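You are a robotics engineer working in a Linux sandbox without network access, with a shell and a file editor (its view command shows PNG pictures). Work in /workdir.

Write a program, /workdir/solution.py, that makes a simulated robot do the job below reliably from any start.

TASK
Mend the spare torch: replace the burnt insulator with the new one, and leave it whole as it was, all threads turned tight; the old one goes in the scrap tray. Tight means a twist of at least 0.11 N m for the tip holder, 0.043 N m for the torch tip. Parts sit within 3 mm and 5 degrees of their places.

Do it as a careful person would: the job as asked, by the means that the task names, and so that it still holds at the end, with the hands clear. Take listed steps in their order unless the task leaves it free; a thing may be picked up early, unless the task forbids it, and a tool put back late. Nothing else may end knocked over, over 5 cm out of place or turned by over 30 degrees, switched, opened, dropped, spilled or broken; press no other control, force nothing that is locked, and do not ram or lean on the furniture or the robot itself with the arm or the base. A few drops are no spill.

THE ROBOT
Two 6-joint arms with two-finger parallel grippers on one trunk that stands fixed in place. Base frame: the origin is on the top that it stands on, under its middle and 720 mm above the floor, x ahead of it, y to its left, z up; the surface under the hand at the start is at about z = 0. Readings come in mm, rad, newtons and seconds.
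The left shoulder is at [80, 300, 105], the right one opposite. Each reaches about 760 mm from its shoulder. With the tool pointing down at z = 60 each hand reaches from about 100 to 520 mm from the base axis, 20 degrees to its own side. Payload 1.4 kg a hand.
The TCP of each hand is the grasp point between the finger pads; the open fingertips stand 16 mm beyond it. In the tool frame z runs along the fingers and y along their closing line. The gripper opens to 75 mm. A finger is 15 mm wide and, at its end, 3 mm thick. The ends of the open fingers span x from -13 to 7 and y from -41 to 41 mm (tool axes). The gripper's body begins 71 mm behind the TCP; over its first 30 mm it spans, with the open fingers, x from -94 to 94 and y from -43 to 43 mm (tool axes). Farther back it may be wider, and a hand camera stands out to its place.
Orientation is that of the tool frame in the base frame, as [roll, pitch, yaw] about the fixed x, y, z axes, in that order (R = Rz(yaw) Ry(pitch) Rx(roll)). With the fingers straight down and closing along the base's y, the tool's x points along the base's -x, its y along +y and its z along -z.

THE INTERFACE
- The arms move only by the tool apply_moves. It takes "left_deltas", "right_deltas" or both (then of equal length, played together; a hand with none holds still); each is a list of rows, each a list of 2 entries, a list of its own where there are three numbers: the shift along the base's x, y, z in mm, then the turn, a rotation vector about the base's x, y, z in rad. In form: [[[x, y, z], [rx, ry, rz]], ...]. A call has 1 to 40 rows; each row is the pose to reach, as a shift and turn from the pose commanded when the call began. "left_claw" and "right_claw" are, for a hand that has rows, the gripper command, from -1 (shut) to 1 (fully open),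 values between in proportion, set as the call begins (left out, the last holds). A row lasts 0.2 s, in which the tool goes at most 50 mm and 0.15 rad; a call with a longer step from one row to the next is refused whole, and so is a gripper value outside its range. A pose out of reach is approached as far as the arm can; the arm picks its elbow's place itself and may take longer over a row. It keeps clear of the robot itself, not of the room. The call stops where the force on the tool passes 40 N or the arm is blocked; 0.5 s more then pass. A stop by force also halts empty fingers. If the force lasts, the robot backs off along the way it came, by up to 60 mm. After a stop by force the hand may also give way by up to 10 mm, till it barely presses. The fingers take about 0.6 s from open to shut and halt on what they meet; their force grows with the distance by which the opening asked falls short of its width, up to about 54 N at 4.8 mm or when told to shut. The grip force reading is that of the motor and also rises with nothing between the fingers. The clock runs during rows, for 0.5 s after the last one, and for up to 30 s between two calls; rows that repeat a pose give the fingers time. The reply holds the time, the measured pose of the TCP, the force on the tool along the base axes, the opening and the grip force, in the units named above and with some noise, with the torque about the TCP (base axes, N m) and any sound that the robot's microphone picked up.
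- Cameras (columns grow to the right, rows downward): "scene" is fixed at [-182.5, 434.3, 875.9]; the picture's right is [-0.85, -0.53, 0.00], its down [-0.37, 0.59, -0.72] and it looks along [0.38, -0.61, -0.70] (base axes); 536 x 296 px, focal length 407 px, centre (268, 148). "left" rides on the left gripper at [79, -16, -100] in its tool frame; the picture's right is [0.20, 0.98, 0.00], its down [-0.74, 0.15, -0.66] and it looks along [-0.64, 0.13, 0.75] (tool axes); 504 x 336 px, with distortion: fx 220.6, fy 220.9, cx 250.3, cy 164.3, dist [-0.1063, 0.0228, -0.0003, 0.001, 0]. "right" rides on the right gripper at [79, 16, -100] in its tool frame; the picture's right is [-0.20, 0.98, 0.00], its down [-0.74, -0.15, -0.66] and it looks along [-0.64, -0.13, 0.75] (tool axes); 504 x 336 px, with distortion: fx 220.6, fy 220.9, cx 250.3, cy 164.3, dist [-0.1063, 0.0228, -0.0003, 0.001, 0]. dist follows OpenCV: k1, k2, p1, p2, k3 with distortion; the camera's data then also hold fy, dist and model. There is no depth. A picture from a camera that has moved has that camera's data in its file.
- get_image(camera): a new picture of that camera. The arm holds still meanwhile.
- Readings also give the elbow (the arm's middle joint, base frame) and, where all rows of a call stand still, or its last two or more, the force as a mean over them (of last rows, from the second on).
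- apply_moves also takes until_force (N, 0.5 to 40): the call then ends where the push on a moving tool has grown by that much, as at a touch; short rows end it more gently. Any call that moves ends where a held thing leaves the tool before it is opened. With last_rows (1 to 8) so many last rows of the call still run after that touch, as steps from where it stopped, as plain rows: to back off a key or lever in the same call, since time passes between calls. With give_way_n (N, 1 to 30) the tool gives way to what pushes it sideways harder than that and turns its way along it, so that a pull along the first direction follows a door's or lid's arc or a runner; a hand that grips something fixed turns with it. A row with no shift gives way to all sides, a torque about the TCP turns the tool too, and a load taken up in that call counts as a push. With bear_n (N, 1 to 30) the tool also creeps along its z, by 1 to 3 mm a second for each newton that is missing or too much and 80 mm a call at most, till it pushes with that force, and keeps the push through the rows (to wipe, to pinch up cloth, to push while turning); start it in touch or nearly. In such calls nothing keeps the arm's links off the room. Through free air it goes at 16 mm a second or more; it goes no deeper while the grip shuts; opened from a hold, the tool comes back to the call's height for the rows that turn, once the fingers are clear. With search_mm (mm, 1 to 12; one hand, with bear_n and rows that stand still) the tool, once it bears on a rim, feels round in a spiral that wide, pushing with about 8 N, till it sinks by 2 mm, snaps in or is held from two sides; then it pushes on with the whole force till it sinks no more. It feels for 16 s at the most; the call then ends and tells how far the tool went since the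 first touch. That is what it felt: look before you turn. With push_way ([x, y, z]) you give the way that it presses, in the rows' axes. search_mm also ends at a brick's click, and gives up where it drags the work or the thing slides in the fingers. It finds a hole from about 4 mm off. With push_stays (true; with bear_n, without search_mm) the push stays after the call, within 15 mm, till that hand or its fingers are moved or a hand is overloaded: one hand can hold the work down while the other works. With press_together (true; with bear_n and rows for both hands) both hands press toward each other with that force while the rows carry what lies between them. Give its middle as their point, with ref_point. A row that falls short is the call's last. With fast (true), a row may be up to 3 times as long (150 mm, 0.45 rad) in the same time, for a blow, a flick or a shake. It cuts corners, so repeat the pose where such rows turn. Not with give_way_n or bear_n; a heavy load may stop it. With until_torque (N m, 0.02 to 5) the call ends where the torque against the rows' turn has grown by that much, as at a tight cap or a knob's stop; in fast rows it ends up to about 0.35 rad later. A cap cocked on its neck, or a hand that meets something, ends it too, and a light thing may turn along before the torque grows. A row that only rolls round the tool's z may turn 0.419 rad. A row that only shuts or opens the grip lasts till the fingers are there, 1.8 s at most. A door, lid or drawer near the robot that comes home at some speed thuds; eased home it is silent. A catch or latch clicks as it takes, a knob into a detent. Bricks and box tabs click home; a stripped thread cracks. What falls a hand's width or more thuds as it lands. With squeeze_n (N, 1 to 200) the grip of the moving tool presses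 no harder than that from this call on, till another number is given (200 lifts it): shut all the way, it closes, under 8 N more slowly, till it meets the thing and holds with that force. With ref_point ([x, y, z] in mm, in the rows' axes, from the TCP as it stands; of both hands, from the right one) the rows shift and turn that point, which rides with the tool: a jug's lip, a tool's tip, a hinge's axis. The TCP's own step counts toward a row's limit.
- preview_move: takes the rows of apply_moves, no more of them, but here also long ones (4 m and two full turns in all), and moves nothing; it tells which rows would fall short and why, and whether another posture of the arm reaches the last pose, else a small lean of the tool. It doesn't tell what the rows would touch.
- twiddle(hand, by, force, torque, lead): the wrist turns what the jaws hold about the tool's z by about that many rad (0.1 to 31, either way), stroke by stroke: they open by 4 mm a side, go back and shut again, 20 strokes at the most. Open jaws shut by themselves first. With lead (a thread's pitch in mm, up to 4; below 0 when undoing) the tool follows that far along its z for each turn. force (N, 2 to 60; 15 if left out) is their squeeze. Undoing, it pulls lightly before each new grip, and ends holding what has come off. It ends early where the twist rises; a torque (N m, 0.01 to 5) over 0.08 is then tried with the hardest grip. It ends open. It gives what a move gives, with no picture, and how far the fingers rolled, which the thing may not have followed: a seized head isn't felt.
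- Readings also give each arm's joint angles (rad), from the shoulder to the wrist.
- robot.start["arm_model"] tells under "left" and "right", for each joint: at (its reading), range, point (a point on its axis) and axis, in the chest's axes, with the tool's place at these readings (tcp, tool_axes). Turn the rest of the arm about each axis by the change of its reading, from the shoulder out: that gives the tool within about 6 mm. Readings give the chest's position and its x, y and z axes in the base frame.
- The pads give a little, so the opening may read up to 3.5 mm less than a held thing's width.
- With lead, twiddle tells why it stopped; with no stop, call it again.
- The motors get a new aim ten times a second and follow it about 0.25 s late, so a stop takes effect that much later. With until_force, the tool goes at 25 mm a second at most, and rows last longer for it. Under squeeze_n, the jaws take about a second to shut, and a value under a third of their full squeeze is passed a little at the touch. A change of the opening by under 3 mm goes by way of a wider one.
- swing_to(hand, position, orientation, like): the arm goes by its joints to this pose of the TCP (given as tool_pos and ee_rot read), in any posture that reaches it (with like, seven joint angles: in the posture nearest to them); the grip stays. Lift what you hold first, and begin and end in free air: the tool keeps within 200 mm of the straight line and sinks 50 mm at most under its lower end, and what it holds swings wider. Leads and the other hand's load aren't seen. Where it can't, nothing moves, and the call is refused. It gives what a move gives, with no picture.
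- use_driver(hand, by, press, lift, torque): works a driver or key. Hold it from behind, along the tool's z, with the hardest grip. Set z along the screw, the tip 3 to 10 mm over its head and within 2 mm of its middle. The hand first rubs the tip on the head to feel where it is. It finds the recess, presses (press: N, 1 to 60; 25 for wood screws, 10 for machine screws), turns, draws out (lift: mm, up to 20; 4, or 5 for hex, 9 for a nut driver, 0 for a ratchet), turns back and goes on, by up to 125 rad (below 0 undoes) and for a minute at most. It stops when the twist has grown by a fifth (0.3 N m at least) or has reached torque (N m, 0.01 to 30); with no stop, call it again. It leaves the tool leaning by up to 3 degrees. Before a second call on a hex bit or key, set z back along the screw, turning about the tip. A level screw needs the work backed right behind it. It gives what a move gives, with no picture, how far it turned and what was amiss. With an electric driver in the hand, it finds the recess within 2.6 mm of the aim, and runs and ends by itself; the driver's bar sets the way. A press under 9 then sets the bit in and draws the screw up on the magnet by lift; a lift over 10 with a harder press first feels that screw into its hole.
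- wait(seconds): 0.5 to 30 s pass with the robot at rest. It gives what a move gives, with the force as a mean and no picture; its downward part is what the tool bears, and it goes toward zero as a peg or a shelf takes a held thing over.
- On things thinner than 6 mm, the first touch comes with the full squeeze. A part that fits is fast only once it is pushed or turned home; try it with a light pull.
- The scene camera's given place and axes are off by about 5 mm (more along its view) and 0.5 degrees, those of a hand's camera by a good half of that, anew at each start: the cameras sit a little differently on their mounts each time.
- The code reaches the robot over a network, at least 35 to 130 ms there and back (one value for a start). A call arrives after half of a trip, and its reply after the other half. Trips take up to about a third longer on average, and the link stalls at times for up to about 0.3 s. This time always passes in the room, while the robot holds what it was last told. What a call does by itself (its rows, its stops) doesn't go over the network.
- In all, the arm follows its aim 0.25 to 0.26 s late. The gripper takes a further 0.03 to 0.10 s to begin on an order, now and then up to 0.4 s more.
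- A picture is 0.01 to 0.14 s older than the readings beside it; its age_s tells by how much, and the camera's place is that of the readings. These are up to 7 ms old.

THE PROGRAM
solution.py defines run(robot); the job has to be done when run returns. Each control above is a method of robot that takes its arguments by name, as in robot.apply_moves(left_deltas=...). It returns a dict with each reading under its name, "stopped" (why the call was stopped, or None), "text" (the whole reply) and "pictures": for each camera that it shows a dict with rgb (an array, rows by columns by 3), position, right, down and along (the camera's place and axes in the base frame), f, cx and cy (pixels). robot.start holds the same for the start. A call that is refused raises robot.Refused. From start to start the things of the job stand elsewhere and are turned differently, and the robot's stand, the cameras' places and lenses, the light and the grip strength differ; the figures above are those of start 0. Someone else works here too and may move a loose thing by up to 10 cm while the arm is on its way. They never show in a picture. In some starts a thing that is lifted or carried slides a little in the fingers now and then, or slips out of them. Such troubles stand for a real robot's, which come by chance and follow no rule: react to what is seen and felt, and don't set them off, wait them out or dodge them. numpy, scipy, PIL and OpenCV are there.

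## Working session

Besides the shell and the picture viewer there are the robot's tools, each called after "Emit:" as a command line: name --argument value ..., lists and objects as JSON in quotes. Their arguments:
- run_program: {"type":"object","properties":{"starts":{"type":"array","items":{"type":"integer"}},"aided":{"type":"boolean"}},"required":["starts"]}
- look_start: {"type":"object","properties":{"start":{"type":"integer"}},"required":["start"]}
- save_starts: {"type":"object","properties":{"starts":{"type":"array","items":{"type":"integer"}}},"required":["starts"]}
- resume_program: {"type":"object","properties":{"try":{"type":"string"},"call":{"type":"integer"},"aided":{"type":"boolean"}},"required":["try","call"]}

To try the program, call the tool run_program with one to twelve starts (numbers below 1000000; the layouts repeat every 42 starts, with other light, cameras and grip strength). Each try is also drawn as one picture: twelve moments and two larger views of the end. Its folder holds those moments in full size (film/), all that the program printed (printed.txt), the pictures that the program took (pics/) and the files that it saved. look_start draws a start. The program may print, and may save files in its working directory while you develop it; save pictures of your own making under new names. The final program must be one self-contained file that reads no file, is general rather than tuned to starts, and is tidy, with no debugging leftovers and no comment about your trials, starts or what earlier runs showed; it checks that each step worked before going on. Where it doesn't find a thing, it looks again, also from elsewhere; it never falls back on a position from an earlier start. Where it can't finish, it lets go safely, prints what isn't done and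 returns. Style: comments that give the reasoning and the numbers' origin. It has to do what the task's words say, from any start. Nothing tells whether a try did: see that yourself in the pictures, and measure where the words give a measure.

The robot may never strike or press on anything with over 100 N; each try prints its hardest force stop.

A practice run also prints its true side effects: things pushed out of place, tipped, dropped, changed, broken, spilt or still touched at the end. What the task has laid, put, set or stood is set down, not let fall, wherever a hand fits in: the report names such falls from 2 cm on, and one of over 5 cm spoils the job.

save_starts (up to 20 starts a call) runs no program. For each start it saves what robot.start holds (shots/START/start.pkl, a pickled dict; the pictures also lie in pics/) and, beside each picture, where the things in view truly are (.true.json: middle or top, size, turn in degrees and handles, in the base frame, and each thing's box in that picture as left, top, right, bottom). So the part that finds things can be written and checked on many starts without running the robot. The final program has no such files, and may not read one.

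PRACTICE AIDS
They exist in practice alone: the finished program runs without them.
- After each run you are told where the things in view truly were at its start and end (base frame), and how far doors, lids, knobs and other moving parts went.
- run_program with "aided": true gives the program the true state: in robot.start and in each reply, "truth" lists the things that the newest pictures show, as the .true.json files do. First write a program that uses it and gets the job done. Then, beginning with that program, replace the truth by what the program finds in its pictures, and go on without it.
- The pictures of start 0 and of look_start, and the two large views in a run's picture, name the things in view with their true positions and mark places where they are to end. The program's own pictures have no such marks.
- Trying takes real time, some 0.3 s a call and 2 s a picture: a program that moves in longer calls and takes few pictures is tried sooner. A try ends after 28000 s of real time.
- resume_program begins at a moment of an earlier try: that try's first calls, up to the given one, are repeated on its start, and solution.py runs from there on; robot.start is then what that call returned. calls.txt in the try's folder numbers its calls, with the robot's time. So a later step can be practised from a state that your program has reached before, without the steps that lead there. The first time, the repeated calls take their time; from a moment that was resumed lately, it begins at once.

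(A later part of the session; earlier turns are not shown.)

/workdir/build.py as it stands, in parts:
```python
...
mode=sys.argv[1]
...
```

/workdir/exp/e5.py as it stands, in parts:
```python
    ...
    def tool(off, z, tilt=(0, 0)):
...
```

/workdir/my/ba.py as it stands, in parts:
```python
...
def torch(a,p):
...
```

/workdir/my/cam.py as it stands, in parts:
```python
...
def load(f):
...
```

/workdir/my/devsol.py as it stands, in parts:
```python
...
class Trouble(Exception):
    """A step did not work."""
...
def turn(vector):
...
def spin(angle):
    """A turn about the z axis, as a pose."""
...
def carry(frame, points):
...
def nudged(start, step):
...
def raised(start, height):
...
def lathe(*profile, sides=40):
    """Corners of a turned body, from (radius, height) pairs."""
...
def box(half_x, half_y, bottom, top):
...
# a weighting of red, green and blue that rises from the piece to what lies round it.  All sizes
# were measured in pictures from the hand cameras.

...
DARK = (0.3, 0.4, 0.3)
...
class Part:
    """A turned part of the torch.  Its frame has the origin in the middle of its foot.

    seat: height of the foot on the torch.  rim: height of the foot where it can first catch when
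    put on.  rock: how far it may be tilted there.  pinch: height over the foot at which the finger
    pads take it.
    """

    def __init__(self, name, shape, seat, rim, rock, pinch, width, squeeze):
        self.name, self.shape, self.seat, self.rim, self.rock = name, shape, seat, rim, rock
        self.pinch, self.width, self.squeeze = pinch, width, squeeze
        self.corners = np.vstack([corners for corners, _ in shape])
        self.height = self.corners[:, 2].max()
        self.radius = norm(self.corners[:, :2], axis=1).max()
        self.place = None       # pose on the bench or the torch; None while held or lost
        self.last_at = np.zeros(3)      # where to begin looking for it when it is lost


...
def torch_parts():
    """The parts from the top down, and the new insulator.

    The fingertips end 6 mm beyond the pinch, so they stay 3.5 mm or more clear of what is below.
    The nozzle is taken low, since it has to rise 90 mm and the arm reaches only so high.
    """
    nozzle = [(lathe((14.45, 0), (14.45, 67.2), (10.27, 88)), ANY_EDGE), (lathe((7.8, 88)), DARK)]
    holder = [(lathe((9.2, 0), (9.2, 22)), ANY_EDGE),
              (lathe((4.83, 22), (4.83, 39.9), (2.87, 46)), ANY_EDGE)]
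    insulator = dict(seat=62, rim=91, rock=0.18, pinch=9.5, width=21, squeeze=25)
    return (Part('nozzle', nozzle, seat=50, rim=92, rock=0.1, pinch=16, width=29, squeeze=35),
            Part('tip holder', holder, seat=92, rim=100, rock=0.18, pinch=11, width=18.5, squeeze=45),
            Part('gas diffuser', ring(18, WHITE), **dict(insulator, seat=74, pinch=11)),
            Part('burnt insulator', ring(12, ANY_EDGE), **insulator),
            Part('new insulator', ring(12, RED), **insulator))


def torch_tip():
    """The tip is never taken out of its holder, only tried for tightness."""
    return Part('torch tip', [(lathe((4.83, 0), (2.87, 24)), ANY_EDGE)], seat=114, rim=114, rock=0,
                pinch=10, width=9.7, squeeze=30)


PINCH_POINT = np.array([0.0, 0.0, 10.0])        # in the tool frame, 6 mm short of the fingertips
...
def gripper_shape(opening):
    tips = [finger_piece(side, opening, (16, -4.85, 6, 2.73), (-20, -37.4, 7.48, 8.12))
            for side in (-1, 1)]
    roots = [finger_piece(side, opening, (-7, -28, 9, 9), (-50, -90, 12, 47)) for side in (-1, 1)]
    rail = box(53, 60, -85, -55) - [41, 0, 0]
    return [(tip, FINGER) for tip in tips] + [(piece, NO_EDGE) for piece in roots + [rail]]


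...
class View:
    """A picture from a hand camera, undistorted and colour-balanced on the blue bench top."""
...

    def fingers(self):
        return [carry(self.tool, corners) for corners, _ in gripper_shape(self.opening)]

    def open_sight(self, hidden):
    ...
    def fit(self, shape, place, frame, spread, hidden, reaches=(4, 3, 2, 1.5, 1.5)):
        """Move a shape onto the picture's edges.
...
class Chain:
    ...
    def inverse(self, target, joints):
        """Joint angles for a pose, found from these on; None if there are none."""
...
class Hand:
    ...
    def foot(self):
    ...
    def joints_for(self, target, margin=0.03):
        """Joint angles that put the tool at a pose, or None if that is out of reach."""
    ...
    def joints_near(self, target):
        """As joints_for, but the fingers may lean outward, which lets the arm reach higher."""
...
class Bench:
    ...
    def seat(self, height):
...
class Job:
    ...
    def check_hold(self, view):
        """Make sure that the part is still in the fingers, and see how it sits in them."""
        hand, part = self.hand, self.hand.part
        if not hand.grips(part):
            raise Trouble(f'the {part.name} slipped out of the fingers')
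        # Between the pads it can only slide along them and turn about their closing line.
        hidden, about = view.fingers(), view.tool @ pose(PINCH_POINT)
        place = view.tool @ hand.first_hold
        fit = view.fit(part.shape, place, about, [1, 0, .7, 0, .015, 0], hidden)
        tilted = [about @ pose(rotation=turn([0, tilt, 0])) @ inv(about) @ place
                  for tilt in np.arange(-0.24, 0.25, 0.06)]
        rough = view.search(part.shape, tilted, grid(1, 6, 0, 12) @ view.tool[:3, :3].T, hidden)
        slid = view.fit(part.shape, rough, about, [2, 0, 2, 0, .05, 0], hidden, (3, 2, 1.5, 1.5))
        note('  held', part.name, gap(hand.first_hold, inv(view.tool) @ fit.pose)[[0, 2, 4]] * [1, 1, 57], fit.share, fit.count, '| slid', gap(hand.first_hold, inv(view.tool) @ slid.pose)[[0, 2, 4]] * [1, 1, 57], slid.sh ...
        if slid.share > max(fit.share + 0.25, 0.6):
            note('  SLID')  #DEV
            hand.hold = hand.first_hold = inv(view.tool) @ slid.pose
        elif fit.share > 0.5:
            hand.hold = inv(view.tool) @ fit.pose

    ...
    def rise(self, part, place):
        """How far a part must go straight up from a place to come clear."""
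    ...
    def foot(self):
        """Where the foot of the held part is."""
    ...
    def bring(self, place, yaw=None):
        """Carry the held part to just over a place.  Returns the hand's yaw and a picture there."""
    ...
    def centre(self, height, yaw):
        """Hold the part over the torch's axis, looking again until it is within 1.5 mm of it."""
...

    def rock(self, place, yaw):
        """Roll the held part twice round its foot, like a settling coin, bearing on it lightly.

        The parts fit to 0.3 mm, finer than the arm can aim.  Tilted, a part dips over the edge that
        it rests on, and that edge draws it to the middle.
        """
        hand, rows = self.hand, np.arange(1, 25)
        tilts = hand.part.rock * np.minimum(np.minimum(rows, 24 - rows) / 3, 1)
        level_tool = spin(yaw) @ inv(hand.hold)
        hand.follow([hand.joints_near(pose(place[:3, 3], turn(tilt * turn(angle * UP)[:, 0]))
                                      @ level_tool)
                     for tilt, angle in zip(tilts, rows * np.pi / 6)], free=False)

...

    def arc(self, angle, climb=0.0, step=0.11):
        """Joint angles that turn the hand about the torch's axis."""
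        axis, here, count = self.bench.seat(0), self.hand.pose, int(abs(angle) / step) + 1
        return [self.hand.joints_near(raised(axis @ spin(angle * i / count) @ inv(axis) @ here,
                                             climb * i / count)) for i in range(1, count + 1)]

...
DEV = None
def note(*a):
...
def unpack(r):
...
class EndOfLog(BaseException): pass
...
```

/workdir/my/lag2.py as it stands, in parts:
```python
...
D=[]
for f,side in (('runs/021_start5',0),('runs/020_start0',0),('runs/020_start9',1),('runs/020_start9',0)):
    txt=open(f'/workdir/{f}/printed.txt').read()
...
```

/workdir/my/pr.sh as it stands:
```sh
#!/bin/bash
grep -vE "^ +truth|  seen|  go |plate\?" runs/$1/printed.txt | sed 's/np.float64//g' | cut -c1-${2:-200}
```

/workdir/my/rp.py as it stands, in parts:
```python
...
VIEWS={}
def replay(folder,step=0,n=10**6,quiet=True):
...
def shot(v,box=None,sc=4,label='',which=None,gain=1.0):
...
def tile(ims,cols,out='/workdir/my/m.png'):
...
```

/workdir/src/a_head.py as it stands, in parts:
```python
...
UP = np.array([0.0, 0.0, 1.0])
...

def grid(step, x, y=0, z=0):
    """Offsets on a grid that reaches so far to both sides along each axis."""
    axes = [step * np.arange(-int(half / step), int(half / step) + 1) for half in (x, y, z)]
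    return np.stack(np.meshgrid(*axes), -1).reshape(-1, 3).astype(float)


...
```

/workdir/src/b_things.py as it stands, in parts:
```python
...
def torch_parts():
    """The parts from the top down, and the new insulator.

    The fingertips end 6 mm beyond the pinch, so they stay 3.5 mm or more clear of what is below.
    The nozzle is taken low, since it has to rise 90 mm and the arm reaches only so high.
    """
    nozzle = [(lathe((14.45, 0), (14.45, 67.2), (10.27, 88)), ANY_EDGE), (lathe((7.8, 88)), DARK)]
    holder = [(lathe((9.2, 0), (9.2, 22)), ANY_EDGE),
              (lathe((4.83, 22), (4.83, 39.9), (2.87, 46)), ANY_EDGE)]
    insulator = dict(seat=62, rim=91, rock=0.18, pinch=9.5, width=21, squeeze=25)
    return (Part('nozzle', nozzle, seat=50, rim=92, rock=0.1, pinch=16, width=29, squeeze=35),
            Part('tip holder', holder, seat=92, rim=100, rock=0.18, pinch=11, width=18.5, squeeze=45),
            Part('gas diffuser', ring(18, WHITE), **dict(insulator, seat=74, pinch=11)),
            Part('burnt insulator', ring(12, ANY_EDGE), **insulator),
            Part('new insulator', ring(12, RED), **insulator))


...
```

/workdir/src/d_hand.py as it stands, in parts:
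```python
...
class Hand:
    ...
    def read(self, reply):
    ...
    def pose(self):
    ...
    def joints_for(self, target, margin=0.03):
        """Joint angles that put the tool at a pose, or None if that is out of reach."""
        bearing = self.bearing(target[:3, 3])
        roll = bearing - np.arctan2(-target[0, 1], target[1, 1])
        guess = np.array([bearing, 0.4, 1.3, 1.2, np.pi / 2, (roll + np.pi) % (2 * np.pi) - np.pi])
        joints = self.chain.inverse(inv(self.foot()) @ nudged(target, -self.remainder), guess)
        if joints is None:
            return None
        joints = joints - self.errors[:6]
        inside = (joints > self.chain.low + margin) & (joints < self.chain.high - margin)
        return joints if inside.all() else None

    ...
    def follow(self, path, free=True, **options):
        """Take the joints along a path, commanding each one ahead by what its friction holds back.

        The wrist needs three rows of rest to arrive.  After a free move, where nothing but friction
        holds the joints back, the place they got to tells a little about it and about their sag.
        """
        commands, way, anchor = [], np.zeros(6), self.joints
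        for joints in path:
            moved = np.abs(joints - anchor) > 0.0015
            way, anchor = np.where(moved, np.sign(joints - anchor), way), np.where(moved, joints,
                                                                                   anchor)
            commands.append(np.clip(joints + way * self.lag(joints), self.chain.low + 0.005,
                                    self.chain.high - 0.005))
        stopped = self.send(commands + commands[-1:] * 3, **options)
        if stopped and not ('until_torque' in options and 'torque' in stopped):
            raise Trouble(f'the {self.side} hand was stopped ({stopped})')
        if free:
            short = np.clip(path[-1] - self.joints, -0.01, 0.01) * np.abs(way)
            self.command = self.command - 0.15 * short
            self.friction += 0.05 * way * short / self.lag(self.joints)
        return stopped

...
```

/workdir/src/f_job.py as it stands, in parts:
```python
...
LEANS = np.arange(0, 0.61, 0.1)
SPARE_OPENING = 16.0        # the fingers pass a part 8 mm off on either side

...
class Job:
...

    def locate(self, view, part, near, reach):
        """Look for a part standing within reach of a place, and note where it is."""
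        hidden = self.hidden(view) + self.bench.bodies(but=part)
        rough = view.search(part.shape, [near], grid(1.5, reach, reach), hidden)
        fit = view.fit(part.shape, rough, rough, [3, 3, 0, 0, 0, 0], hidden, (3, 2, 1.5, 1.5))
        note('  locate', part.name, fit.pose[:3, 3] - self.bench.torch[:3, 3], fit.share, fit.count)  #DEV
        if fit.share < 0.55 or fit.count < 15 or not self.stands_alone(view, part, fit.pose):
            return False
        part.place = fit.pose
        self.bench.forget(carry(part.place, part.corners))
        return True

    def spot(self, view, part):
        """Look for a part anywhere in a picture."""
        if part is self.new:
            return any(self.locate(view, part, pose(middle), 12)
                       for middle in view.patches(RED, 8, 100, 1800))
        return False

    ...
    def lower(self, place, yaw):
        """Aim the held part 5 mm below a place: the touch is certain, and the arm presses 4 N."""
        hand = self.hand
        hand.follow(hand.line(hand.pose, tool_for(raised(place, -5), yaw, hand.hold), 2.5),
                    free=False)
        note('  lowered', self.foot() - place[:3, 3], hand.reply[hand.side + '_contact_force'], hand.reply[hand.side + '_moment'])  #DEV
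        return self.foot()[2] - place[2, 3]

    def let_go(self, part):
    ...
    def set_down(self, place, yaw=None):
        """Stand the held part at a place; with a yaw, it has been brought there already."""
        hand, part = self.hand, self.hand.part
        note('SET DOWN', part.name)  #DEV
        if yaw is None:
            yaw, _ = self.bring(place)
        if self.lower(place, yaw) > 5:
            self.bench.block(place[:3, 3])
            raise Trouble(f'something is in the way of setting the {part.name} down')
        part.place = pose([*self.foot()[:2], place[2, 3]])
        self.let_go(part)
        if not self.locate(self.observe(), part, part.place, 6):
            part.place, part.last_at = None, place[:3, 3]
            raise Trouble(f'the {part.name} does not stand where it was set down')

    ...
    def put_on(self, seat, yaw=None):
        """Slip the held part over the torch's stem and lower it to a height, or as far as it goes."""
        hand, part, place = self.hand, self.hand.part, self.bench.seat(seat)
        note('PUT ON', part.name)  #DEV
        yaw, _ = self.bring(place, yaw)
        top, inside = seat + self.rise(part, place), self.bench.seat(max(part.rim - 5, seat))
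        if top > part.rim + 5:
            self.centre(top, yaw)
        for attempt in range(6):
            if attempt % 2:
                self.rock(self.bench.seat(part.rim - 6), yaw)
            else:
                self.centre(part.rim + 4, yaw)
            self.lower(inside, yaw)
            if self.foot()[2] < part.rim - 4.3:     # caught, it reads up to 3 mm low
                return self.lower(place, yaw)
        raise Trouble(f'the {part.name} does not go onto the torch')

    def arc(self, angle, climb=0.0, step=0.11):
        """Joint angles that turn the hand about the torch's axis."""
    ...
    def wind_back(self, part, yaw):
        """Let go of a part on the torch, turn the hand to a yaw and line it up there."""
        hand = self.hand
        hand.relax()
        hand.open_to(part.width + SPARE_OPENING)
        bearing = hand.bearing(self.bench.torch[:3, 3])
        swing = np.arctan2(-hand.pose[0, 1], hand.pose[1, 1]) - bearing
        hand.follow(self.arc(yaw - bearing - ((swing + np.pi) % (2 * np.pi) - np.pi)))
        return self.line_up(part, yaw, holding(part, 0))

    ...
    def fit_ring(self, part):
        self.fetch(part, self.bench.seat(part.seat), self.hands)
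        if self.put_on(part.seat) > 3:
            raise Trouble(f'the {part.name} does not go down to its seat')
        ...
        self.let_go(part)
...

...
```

View /workdir/my/m.png

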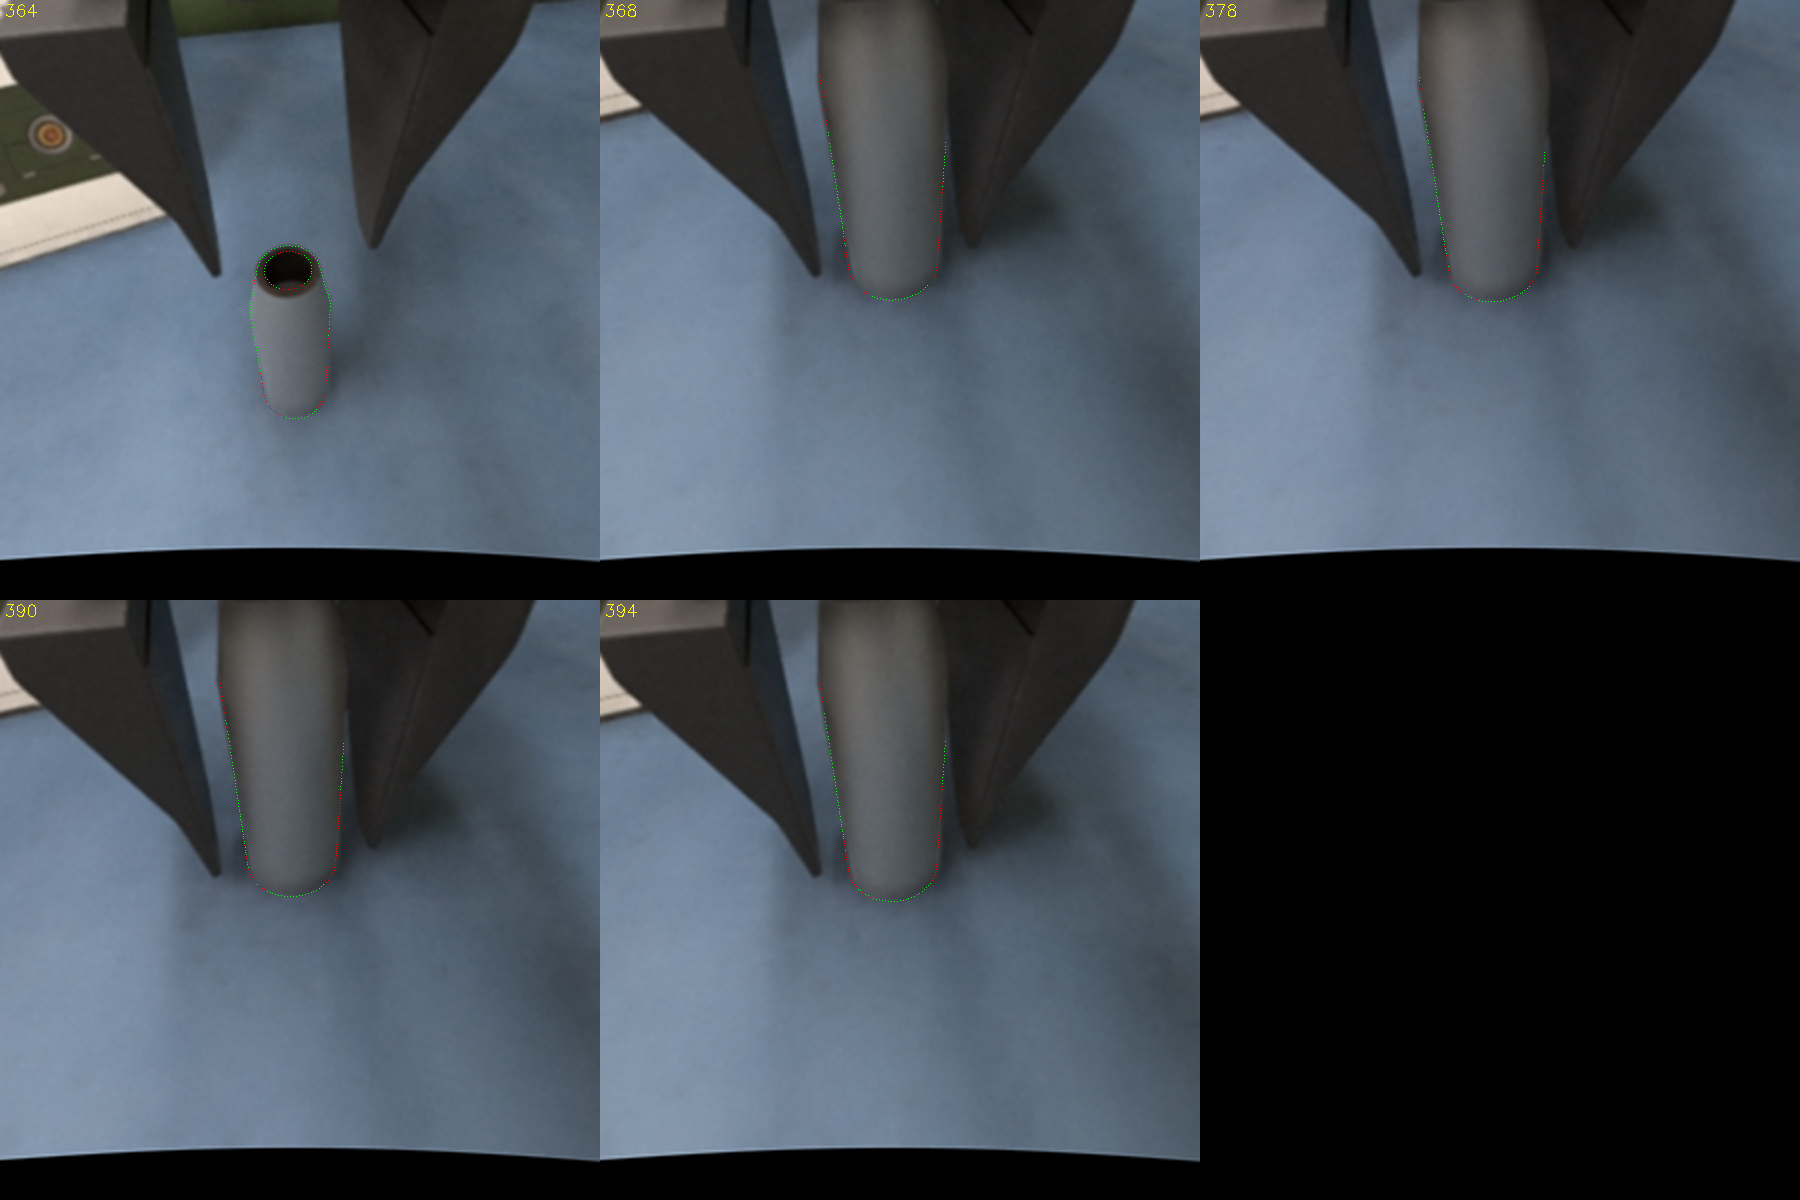

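```bash
cd /workdir/my; python - <<'E'
from rp import *
import devsol
def travel(self, target):
    hand=self.hand
    print(hand.chain.low,hand.chain.high,hand.errors)
    for dz in (-38,-20,-8,0,30,60,100):
        t=raised(target,dz)
        bearing = hand.bearing(t[:3, 3])
        roll = bearing - np.arctan2(-t[0, 1], t[1, 1])
        guess = np.array([bearing, 0.4, 1.3, 1.2, np.pi / 2, (roll + np.pi) % (2 * np.pi) - np.pi])
        print(dz,guess,hand.chain.inverse(inv(hand.foot()) @ nudged(t, -hand.remainder), guess), hand.joints_for(t))
    raise EndOfLog('x')
Job.travel=travel
job=replay('runs/020_start9',5,10**6,quiet=False)
E
```

```text
[ 268] STEP 5 fitting the new insulator cpu 0.68
[ 268] plan new insulator ('left', np.float64(12.4), 'lean', np.float64(-0.0), 'swing', np.float64(0.65))
[ 268] TAKE new insulator
[-2.58 -1.54  0.03 -1.54  0.03 -2.06] [3.02 2.06 3.05 1.54 3.11 2.06] [ 0.    0.   -0.01 -0.04  0.02  0.    8.4  19.04  0.63  0.   -0.01 -0.03]
-38 [-1.49  0.4   1.3   1.2   1.57 -0.65] [ 1.38 -0.    2.26  0.89  1.56  0.57] [ 1.38 -0.01  2.27  0.93  1.54  0.56]
-20 [-1.49  0.4   1.3   1.2   1.57 -0.65] [ 1.38 -0.03  2.21  0.96  1.56  0.57] [ 1.38 -0.03  2.22  1.01  1.54  0.56]
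-8 [-1.49  0.4   1.3   1.2   1.57 -0.65] [ 1.38 -0.05  2.17  1.02  1.56  0.57] [ 1.38 -0.05  2.18  1.06  1.54  0.56]
0 [-1.49  0.4   1.3   1.2   1.57 -0.65] [-1.76 -1.79  2.    2.94  1.58 -2.57] None
30 [-1.49  0.4   1.3   1.2   1.57 -0.65] [-1.76 -1.68  1.9   2.92  1.58 -2.57] None
60 [-1.49  0.4   1.3   1.2   1.57 -0.65] [-1.76 -1.57  1.79  2.91  1.58 -2.57] None
100 [-1.49  0.4   1.3   1.2   1.57 -0.65] [ 1.38 -0.09  1.78  1.45  1.56  0.57] [ 1.37 -0.09  1.79  1.49  1.54  0.56]
x
```

```bash
cd /workdir; python - <<'E'
s=open('src/d_hand.py').read()
old=s[s.index("        roll = bearing - np.arctan2"):s.index("        joints = self.chain.inverse(inv(self.foot())")]
new='''        guess = np.array([self.inward * bearing, 0.4, 1.3, 1.2, np.pi / 2,     # the arms are mirrored
                          self.inward * wrapped(bearing - yaw_of(target))])
'''
s=s.replace(old,new)
s=s.replace("self.friction += 0.05 * way","self.friction += 0.03 * way")
open('src/d_hand.py','w').write(s)
s=open('src/a_head.py').read()
s=s.replace('''def grid(step''','''def yaw_of(tool):
    return np.arctan2(-tool[0, 1], tool[1, 1])


def wrapped(angle):
    return (angle + np.pi) % (2 * np.pi) - np.pi


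def grid(step''')
open('src/a_head.py','w').write(s)
s=open('src/b_things.py').read()
s=s.replace("rock=0.1, pinch=16","rock=0.1, pinch=22")
s=s.replace("""    The nozzle is taken low, since it has to rise 90 mm and the arm reaches only so high.
""","""    The nozzle is taken low, since it has to rise 90 mm and the arm reaches only so high; 8 mm
    lower, its top would meet the palm.
""")
open('src/b_things.py','w').write(s)
s=open('src/f_job.py').read()
s=s.replace("""        swing = np.arctan2(-hand.pose[0, 1], hand.pose[1, 1]) - bearing
        hand.follow(self.arc(yaw - bearing - ((swing + np.pi) % (2 * np.pi) - np.pi)))
""","""        hand.follow(self.arc(yaw - bearing - wrapped(yaw_of(hand.pose) - bearing)))
""")
s=s.replace("def locate(self, view, part, near, reach):","def locate(self, view, part, near, reach, least=0.4):")
s=s.replace("if fit.share < 0.55 or fit.count < 15 or not","if fit.share < least or fit.count < 15 or not")
s=s.replace("self.locate(view, part, pose(middle), 12)","self.locate(view, part, pose(middle), 12, 0.55)")
s=s.replace("""            if self.foot()[2] < part.rim - 4.3:     # caught, it reads up to 3 mm low
""","""            if self.foot()[2] + SAG < (part.rim + max(part.rim - 8, seat)) / 2:
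""")
s=s.replace("""SPARE_OPENING = 16.0 ""","""SAG = 2.0                   # so much too low a part reads while the hand bears on it
SPARE_OPENING = 16.0 """)
s=s.replace("return self.foot()[2] - place[2, 3]\n","return self.foot()[2] + SAG - place[2, 3]\n")
s=s.replace("""        if self.lower(place, yaw) > 5:
""","""        if self.lower(place, yaw) > 7:
""")
s=s.replace("""        part.place = pose([*self.foot()[:2], place[2, 3]])
""","""        part.place = pose(self.foot() + SAG * UP)       # away from the torch, touch knows best
""")
s=s.replace("if self.put_on(part.seat) > 3:","if self.put_on(part.seat) > 4:")
open('src/f_job.py','w').write(s)
E
python build.py dev runs/024_start5 9
```

```text
resume at call 361
1505 lines
```

Emit:
resume_program --try "runs/024_start5" --call 361 --aided true

```text
start 5: the program ran to its end; ended at 808 s after 48 calls; force stops 0; side effects: none; picture: runs/025_start5/film.png
truly, at the start (base frame, mm): new insulator middle [125.0, -48.0, 6.0], turned 66.0 degrees; torch nozzle middle [215.0, -55.0, 94.0], turned -90.0 degrees; scrap tray top [195.0, 105.0, 4.0], turned -56.0 degrees; scrap tray middle [195.0, 105.0, 14.0], turned -56.0 degrees; leaflet middle [483.0, 3.0, 133.0], turned -75.0 degrees
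truly, at the end (base frame, mm): torch nozzle middle [215.0, -56.0, 94.0], turned -79.0 degrees; scrap tray middle [195.0, 105.0, 14.0], turned -56.0 degrees
0.4 -0.2]
      go [0.5 1.2 2.6] -> [ 0.5  0.9  2.2  0.5 -0.3  0.1]
         truth new insulator [215.0, -55.0, 68.0]; gas diffuser [215.0, -55.0, 83.0]; torch nozzle [211.0, -60.0, 140.0] tilt 10; burnt insulator [198.0, 108.0, 10.0]; scrap tray [195.0, 105.0, 14.0]
[ 390]   seen [-0.32 -0.02 -0.14 -0.01  0.02  0.08] 1.00 323 at [ -1.74  -2.42 124.54]
[ 390]   held nozzle [-0.29  0.53 -0.32] 0.16 62 | slid [1.82 9.75 9.46] 0.45 78 opening 28.00
[ 390]   off by [ 0.85  0.96  2.36  0.51 -0.33 -0.  ]
[ 391]   lowered [-1.36 -1.21  3.4 ] [0.5, 1.3, 6.7] [-0.06, 0.05, -0.05]
[ 393]   lowered [-1.23  0.67  2.39] [0.8, 0.3, 11.2] [-0.03, 0.08, 0.02]
      go [ 1.3 -0.4  6.6] -> [-0.3  1.   3.9  0.4 -0.2  0. ]
      go [-0.3  1.   3.9] -> [ 0.7 -0.   1.1 -0.1 -0.1 -0.2]
         truth new insulator [215.0, -55.0, 68.0]; gas diffuser [215.0, -55.0, 83.0]; torch nozzle [214.0, -58.0, 142.0] tilt 6; burnt insulator [198.0, 108.0, 10.0]; scrap tray [195.0, 105.0, 14.0]
[ 396]   seen [ 1.59 -0.5   0.17 -0.03 -0.08 -0.33] 0.99 309 at [ -0.02  -1.92 125.93]
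[ 396]   held nozzle [-2.06 -0.76 -0.48] 0.77 52 | slid [ 4.9  10.58 14.44] 0.34 83 opening 27.80
[ 396]   off by [-1.83 -1.11  0.34 -0.2   0.09  0.14]
      go [-1.8 -1.1  0.3] -> [ 0.1  0.4  1.6  0.1 -0.1 -0.1]
      go [0.1 0.4 1.6] -> [-0.7  0.2  1.4  0.1 -0.   0. ]
         truth new insulator [215.0, -55.0, 68.0]; gas diffuser [215.0, -55.0, 83.0]; torch nozzle [213.0, -59.0, 141.0] tilt 6; burnt insulator [198.0, 108.0, 10.0]; scrap tray [195.0, 105.0, 14.0]
[ 399]   seen [-0.29  0.29 -0.04  0.08 -0.01  0.04] 1.00 322 at [ -1.44  -2.89 124.88]
[ 399]   held nozzle [-2.13 -1.18 -0.32] 0.96 51 | slid [ 2.62  9.71 12.4 ] 0.37 76 opening 27.80
[ 399]   off by [-0.47 -0.23  0.96  0.11 -0.11 -0.01]
[ 400]   lowered [ 0.62  1.63 -2.21] [1.9, 1.7, 2.0] [-0.09, 0.07, -0.01]
[ 401]   lowered [1.32 2.25 3.04] [0.5, 0.4, 7.8] [-0.19, 0.14, -0.01]
[ 402] ['heard: snap']
[ 402]   pressed [ 1.66  2.1  46.42] [0.5, 1.2, 18.7] [-0.09, 0.13, 0.03]
      go [ 0.   0.  88.8] -> [-1.6 -0.1 -0.7  0.   0.  -0.4]
         truth torch tip [215.0, -55.0, 123.0]; torch nozzle [215.0, -56.0, 94.0] tilt 1; burnt insulator [198.0, 108.0, 10.0]; scrap tray [195.0, 105.0, 14.0]
[ 406]   seen [-0.79  0.7   0.6   0.02 -0.04  0.15] 0.99 230 at [  0.63  -0.07 167.34]
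[ 406]   height nozzle [-0.28 -0.42 49.32] 0.87 189
[ 406] STEP 10 clearing the hands cpu 3.95
[ 406] travel [ -69.07 -113.85  160.  ] clear 9 at 167.34 160.00
The torch is mended.
```

```bash
cd /workdir; my/pr.sh 025_start5 | head -70
```

```text
[ 361] STEP 9 fitting the nozzle cpu 0.69
[ 361] plan nozzle ('right', (13.0), 'lean', (-0.1), 'swing', (0.0))
[ 361] TAKE nozzle
[ 362] travel [ 119.25 -217.3   116.  ] clear 9 at 171.00 171.00
[ 364]   locate nozzle [ 119.56 -214.77    0.  ] 0.65 188
[ 367]   locate nozzle [ 120.49 -215.29    0.  ] 0.48 159
[ 367]   off by [ 0.9   0.13  0.64  0.04  0.03 -0.15]
[ 369]   shut 28.50 34.30
[ 371]   held nozzle [-0.03 -0.39  0.14] 0.48 58 | slid [ -1.44  -0.64 -14.76] 0.28 95 opening 28.50
[ 371] PUT ON nozzle
[ 371] travel [ -0.95  -1.56 181.2 ] clear 9 at 133.11 181.20
[ 373]   held nozzle [ 0.66 -0.91  0.35] 0.97 59 | slid [0.68 1.03 6.77] 0.81 59 opening 28.50
[ 376]   held nozzle [ 0.67 -1.03  0.38] 1.00 59 | slid [ -1.88  10.36 -13.26] 0.23 157 opening 28.50
[ 376]   off by [-0.37  1.57  2.29  0.46 -0.38 -0.24]
[ 378]   held nozzle [ 0.66 -0.94  0.38] 0.97 59 | slid [0.67 1.03 6.84] 0.77 60 opening 28.50
[ 378]   off by [-0.8  -0.59 -0.17 -0.11  0.08  0.05]
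[ 381]   held nozzle [ 0.23 -0.56 -0.1 ] 1.00 59 | slid [3.19 6.21 9.03] 0.55 73 opening 28.50
[ 381]   off by [  1.31   3.77 -16.61  -1.65   0.91  -0.  ]
[ 384]   held nozzle [-0.11 -0.31 -0.35] 1.00 59 | slid [2.78 6.93 9.76] 0.60 73 opening 28.50
[ 384]   off by [  1.31   3.42 -16.14  -1.73   1.08  -0.01]
[ 387]   held nozzle [-0.55  0.42 -0.32] 0.24 59 | slid [0.53 9.38 7.89] 0.47 75 opening 28.00
[ 387]   off by [ 0.51  0.97  4.53  0.84 -0.54 -0.55]
[ 390]   held nozzle [-0.29  0.53 -0.32] 0.16 62 | slid [1.82 9.75 9.46] 0.45 78 opening 28.00
[ 390]   off by [ 0.85  0.96  2.36  0.51 -0.33 -0.  ]
[ 391]   lowered [-1.36 -1.21  3.4 ] [0.5, 1.3, 6.7] [-0.06, 0.05, -0.05]
[ 393]   lowered [-1.23  0.67  2.39] [0.8, 0.3, 11.2] [-0.03, 0.08, 0.02]
[ 396]   held nozzle [-2.06 -0.76 -0.48] 0.77 52 | slid [ 4.9  10.58 14.44] 0.34 83 opening 27.80
[ 396]   off by [-1.83 -1.11  0.34 -0.2   0.09  0.14]
[ 399]   held nozzle [-2.13 -1.18 -0.32] 0.96 51 | slid [ 2.62  9.71 12.4 ] 0.37 76 opening 27.80
[ 399]   off by [-0.47 -0.23  0.96  0.11 -0.11 -0.01]
[ 400]   lowered [ 0.62  1.63 -2.21] [1.9, 1.7, 2.0] [-0.09, 0.07, -0.01]
[ 401]   lowered [1.32 2.25 3.04] [0.5, 0.4, 7.8] [-0.19, 0.14, -0.01]
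[ 402] ['heard: snap']
[ 402]   pressed [ 1.66  2.1  46.42] [0.5, 1.2, 18.7] [-0.09, 0.13, 0.03]
[ 406]   height nozzle [-0.28 -0.42 49.32] 0.87 189
[ 406] STEP 10 clearing the hands cpu 3.95
[ 406] travel [ -69.07 -113.85  160.  ] clear 9 at 167.34 160.00
The torch is mended.
```

```bash
cd /workdir; python build.py off; cd my; python - <<'E'
from rp import *
job=replay('runs/025_start5',9)
tile([shot(VIEWS[k],(190,90,390,390),3,k,which=[-2],gain=1.4) for k in (371,378,381,390,396,399)],3)
E
grep -B1 "seen" ../runs/025_start5/printed.txt | grep -o "torch nozzle[^;]*" | head -14
```

```text
1505 lines
torch nozzle [323.0, -278.0, 44.0]
torch nozzle [323.0, -278.0, 44.0]
torch nozzle [322.0, -278.0, 75.0]
torch nozzle [216.0, -57.0, 193.0]
torch nozzle [215.0, -57.0, 184.0] tilt 1
torch nozzle [216.0, -55.0, 187.0] tilt 1
torch nozzle [213.0, -60.0, 158.0] tilt 3
torch nozzle [213.0, -60.0, 157.0] tilt 3
torch nozzle [212.0, -60.0, 138.0] tilt 10
torch nozzle [211.0, -60.0, 140.0] tilt 10
torch nozzle [214.0, -58.0, 142.0] tilt 6
torch nozzle [213.0, -59.0, 141.0] tilt 6
torch nozzle [215.0, -56.0, 94.0] tilt 1
```

View /workdir/my/m.png

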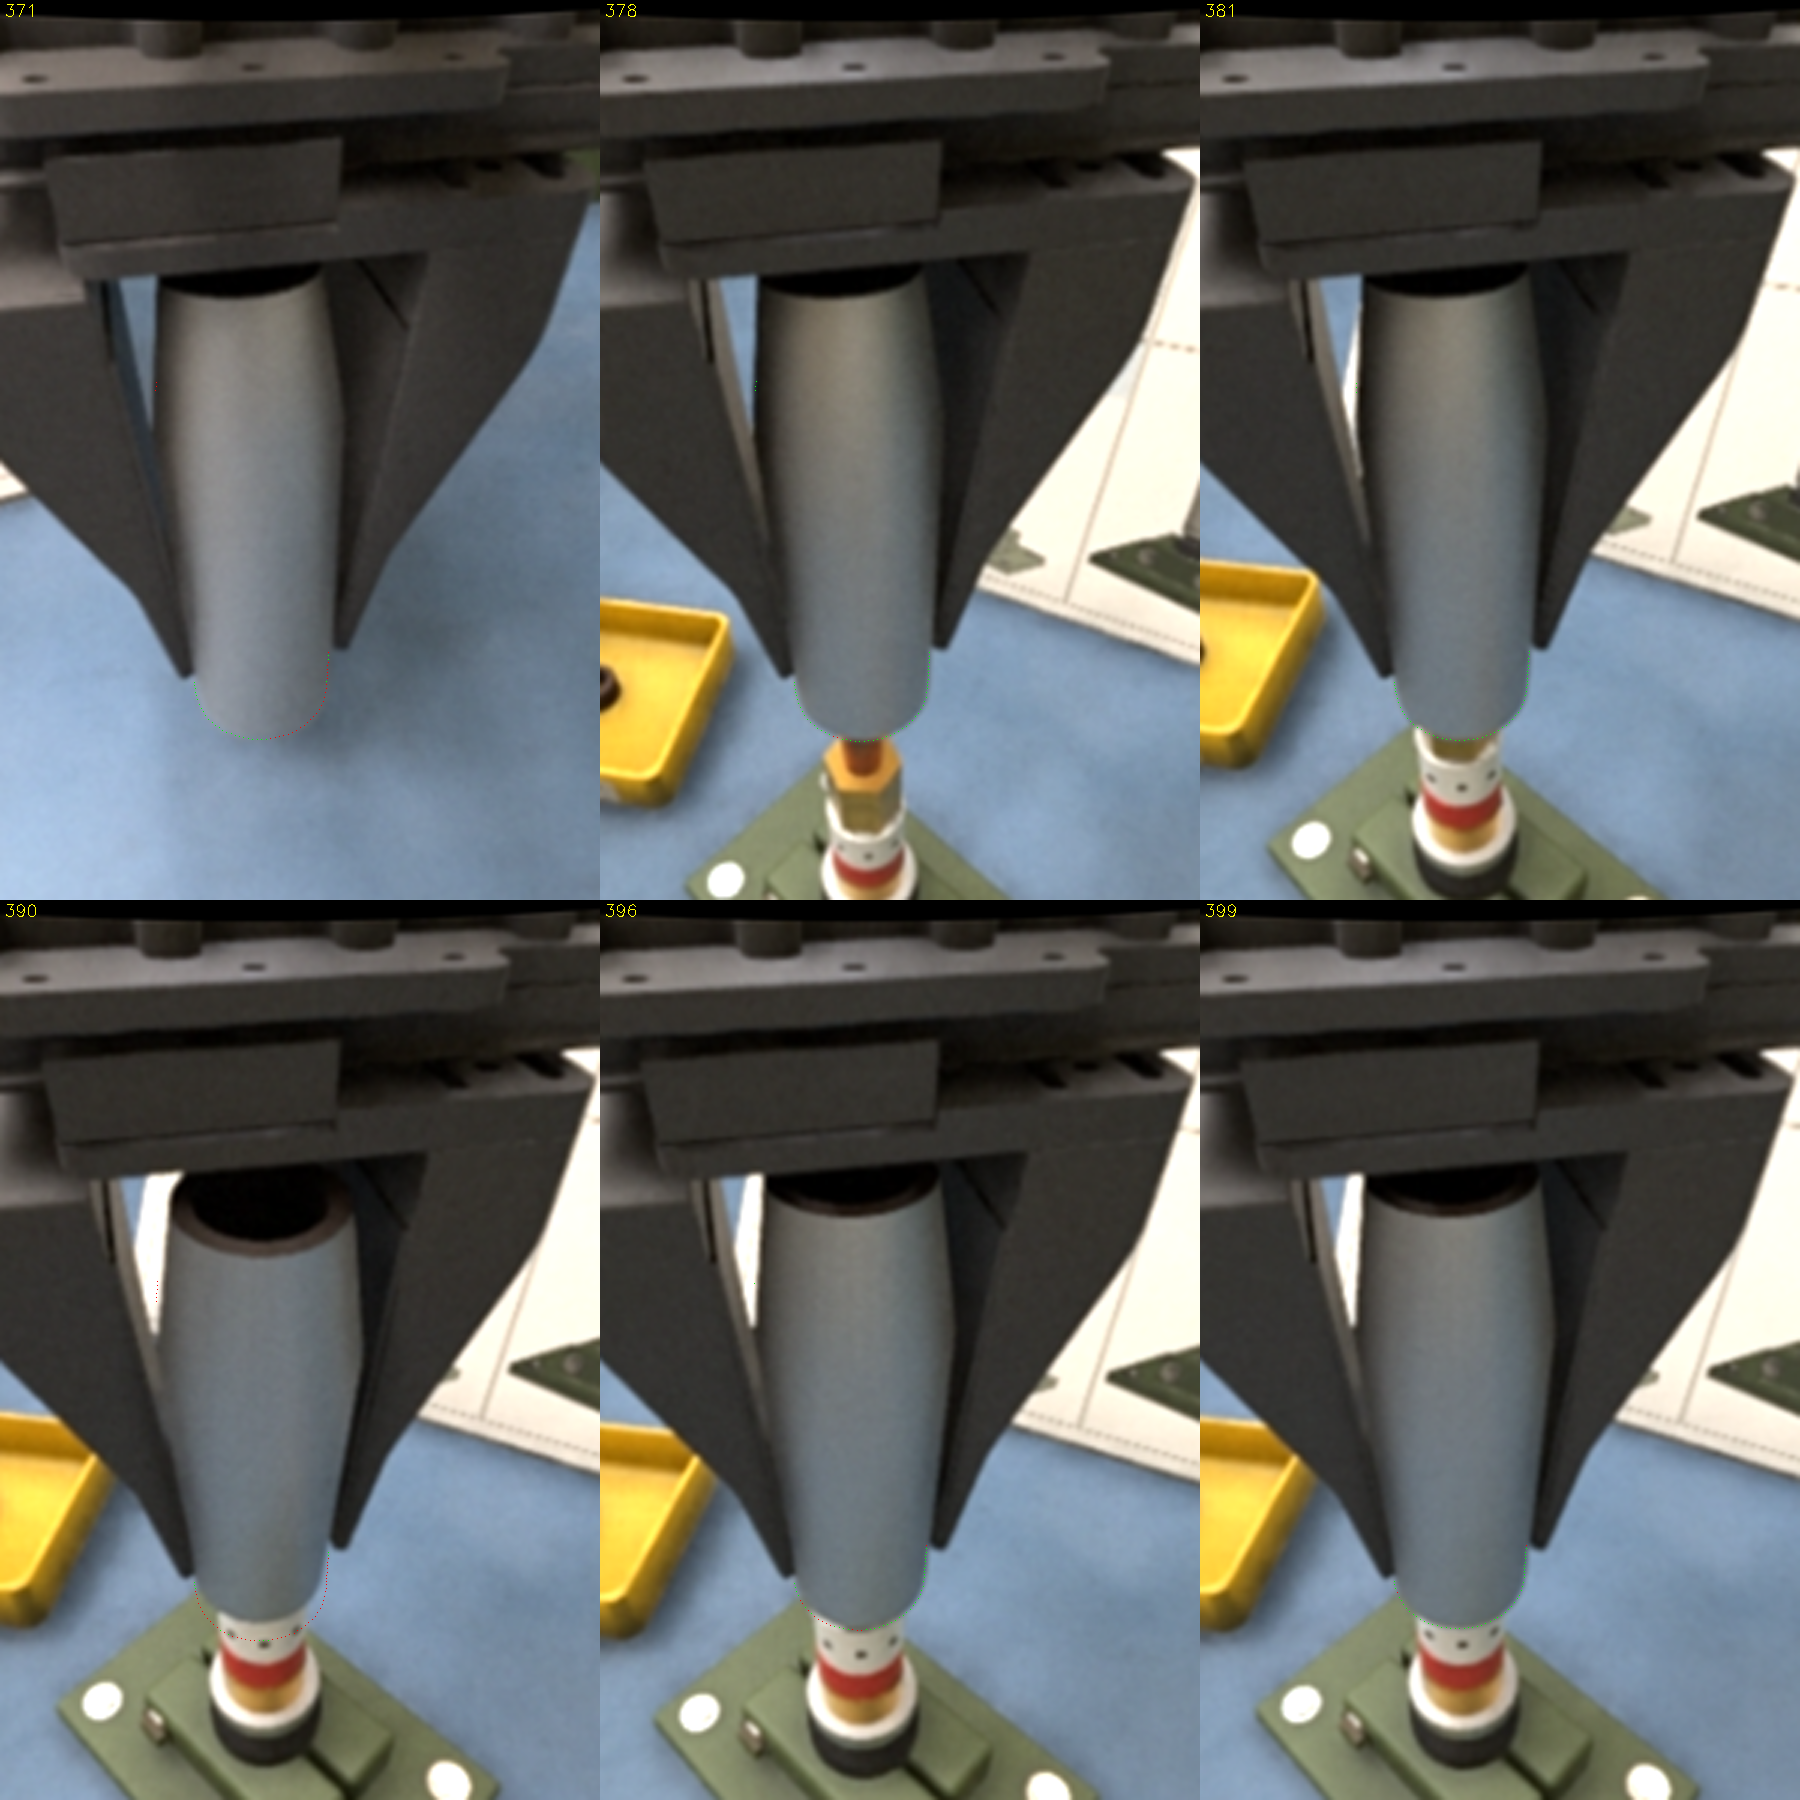

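```bash
cd /workdir; python - <<'E'
s=open('src/c_view.py').read()
s=s.replace('''    def fingers(self):
        return [carry(self.tool, corners) for corners, _ in gripper_shape(self.opening)]
''','''    def fingers(self, back_to=-np.inf):
        """The pieces of the gripper, as far back from the camera as to a plane of the tool's x."""
        return [carry(self.tool, np.maximum(corners, [back_to, -np.inf, -np.inf]))
                for corners, _ in gripper_shape(self.opening)]
''')
open('src/c_view.py','w').write(s)
s=open('src/b_things.py').read()
s=s.replace("(lathe((7.8, 88)), DARK)]","(lathe((10.27, 88)), DARK)]")
s=s.replace("rail = box(53, 60, -85, -55) - [41, 0, 0]","rail = box(53, 60, -85, -59) - [41, 0, 0]")
s=s.replace("""rim: height of the foot where it can first catch when
    put on.  rock: how far it may be tilted there.  pinch: height over the foot at which the finger
    pads take it.""","""rims: heights of the edges on which it can catch when
    put on, each with the tilt that it has room for there.  pinch: height over the foot at which the
    finger pads take it.""")
s=s.replace("seat, rim, rock, pinch, width, squeeze):","seat, rims, pinch, width, squeeze):")
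s=s.replace("self.name, self.shape, self.seat, self.rim, self.rock = name, shape, seat, rim, rock","self.name, self.shape, self.seat, self.rims = name, shape, seat, rims")
s=s.replace("dict(seat=62, rim=91, rock=0.18,","dict(seat=62, rims={91: 0.18},")
s=s.replace("seat=50, rim=92, rock=0.1, pinch=22, width=29, squeeze=35)","seat=50, rims={114: 0.16, 92: 0.1}, pinch=22, width=29,\n                 squeeze=45)")
s=s.replace("seat=92, rim=100, rock=0.18,","seat=92, rims={100: 0.18},")
s=s.replace("seat=114, rim=114, rock=0,","seat=114, rims={},")
open('src/b_things.py','w').write(s)
s=open('src/f_job.py').read()
s=s.replace("hidden, about = view.fingers(), view.tool @ pose(PINCH_POINT)","hidden, about = view.fingers(back_to=0), view.tool @ pose(PINCH_POINT)")
old=s[s.index("    def rock(self"):s.index("    def arc(self")]
new='''    def rock(self, place, yaw, tilt):
        """Roll the held part twice round its foot, like a settling coin, bearing on it lightly.

        The parts fit to 0.3 mm, finer than the arm can aim.  Tilted, a part dips over the edge that
        it rests on, and that edge draws it to the middle.
        """
        hand, rows = self.hand, np.arange(1, 25)
        tilts = tilt * np.minimum(np.minimum(rows, 24 - rows) / 3, 1)
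        upright = spin(yaw) @ inv(hand.hold)
        hand.follow([hand.joints_near(pose(place[:3, 3], turn(tilt * turn(angle * UP)[:, 0])) @ upright)
                     for tilt, angle in zip(tilts, rows * np.pi / 6)], free=False)

    def pass_rim(self, rim, seat, yaw):
        """Get the held part's foot past an edge of the torch."""
        hand, bench, inside = self.hand, self.bench, max(rim - 8, seat)
        for attempt in range(8):
            if attempt % 2:
                self.rock(bench.seat(rim - 6), yaw, hand.part.rims[rim])
            else:
                self.centre(rim + 4, yaw)
            if self.lower(bench.seat(max(rim - 5, seat)), yaw) < (rim + inside) / 2:
                return
        raise Trouble(f'the {hand.part.name} does not go onto the torch')

    def put_on(self, seat, yaw=None):
        """Slip the held part over the torch and lower it to a height.  Returns the height reached."""
        part, place = self.hand.part, self.bench.seat(seat)
        note('PUT ON', part.name)  #DEV
        yaw, _ = self.bring(place, yaw)
        top = seat + self.rise(part, place)
        if top > max(part.rims) + 5:
            self.centre(top, yaw)
        for rim in part.rims:
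            self.pass_rim(rim, seat, yaw)
        return self.lower(place, yaw)

'''
s=s.replace(old,new)
s=s.replace("return self.foot()[2] + SAG - place[2, 3]\n","return self.foot()[2] + SAG\n")
s=s.replace("""the touch is certain, and the arm presses 4 N.\"\"\"""","""the touch is certain, and the arm presses 4 N.

        Returns the height that its foot got to.
        \"\"\"""")
s=s.replace("if self.lower(place, yaw) > 7:","if self.lower(place, yaw) > place[2, 3] + 7:")
s=s.replace("if self.put_on(part.seat) > 4:","if self.put_on(part.seat) > part.seat + 4:")
open('src/f_job.py','w').write(s)
E
python build.py off; cd my; cat > held.py <<'E'
from rp import *
import devsol,pickle
def heldviews(folder,step):
    """views at check_hold with the hand's part and first_hold"""
    out=[]; orig=Job.check_hold
    def ch(s,view):
        out.append((len(devsol.DEV.log),view,s.hand.part,s.hand.first_hold.copy(),s.hand.hold.copy())); return orig(s,view)
    Job.check_hold=ch; job=replay(folder,step); Job.check_hold=orig
    return job,out
E
python - <<'E'
from rp import *
import pickle,devsol
start,log,states=pickle.load(open('/workdir/runs/025_start5/log.pkl','rb'))
job=replay('runs/025_start5',9,371); hand=job.hand; ims=[]
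for k in (371,373,378,381,384,387,390,396,399):
    hand.read(log[k-2][2]); v=View(unpack(log[k-1][2])['pictures']['right'],hand.pose,hand.mount,hand.opening)
    job.check_hold(v); ims.append(shot(v,(190,90,390,390),2,k,which=[-1 if k in (387,390,396,399) else -2],gain=1.4))
tile(ims,5)
E
```

```text
1516 lines
[ 371]   held nozzle [ 0.16 -0.6   0.65] 0.67 102 | slid [ 1.39 -2.22  2.74] 0.70 98 opening 28.50
[ 371]   held nozzle [ 0.87 -1.    1.22] 0.73 103 | slid [0.75 1.41 7.71] 0.43 120 opening 28.50
[ 371]   held nozzle [ 0.89 -1.    1.2 ] 0.69 103 | slid [0.56 2.03 8.47] 0.35 130 opening 28.50
[ 371]   held nozzle [ 0.39 -0.83 -0.51] 0.82 93 | slid [ 4.19  4.96 11.59] 0.38 137 opening 28.50
[ 371]   held nozzle [-0.11 -0.6  -2.2 ] 0.97 90 | slid [1.64 4.91 5.83] 0.34 133 opening 28.50
[ 371]   held nozzle [ 0.04  0.91 -0.8 ] 0.14 90 | slid [ -4.52  -1.41 -10.41] 0.92 104 opening 28.00
[ 371]   SLID
[ 371]   held nozzle [ 0.17 -0.32 -0.17] 0.92 105 | slid [ 0.02 -0.01  0.  ] 0.92 103 opening 28.00
[ 371]   held nozzle [ 1.85 -0.41  0.39] 0.43 105 | slid [ 0.25  6.45 13.02] 0.31 126 opening 27.80
[ 371]   held nozzle [ 1.75 -0.69  0.87] 0.48 99 | slid [1.32 1.98 8.4 ] 0.54 90 opening 27.80
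```

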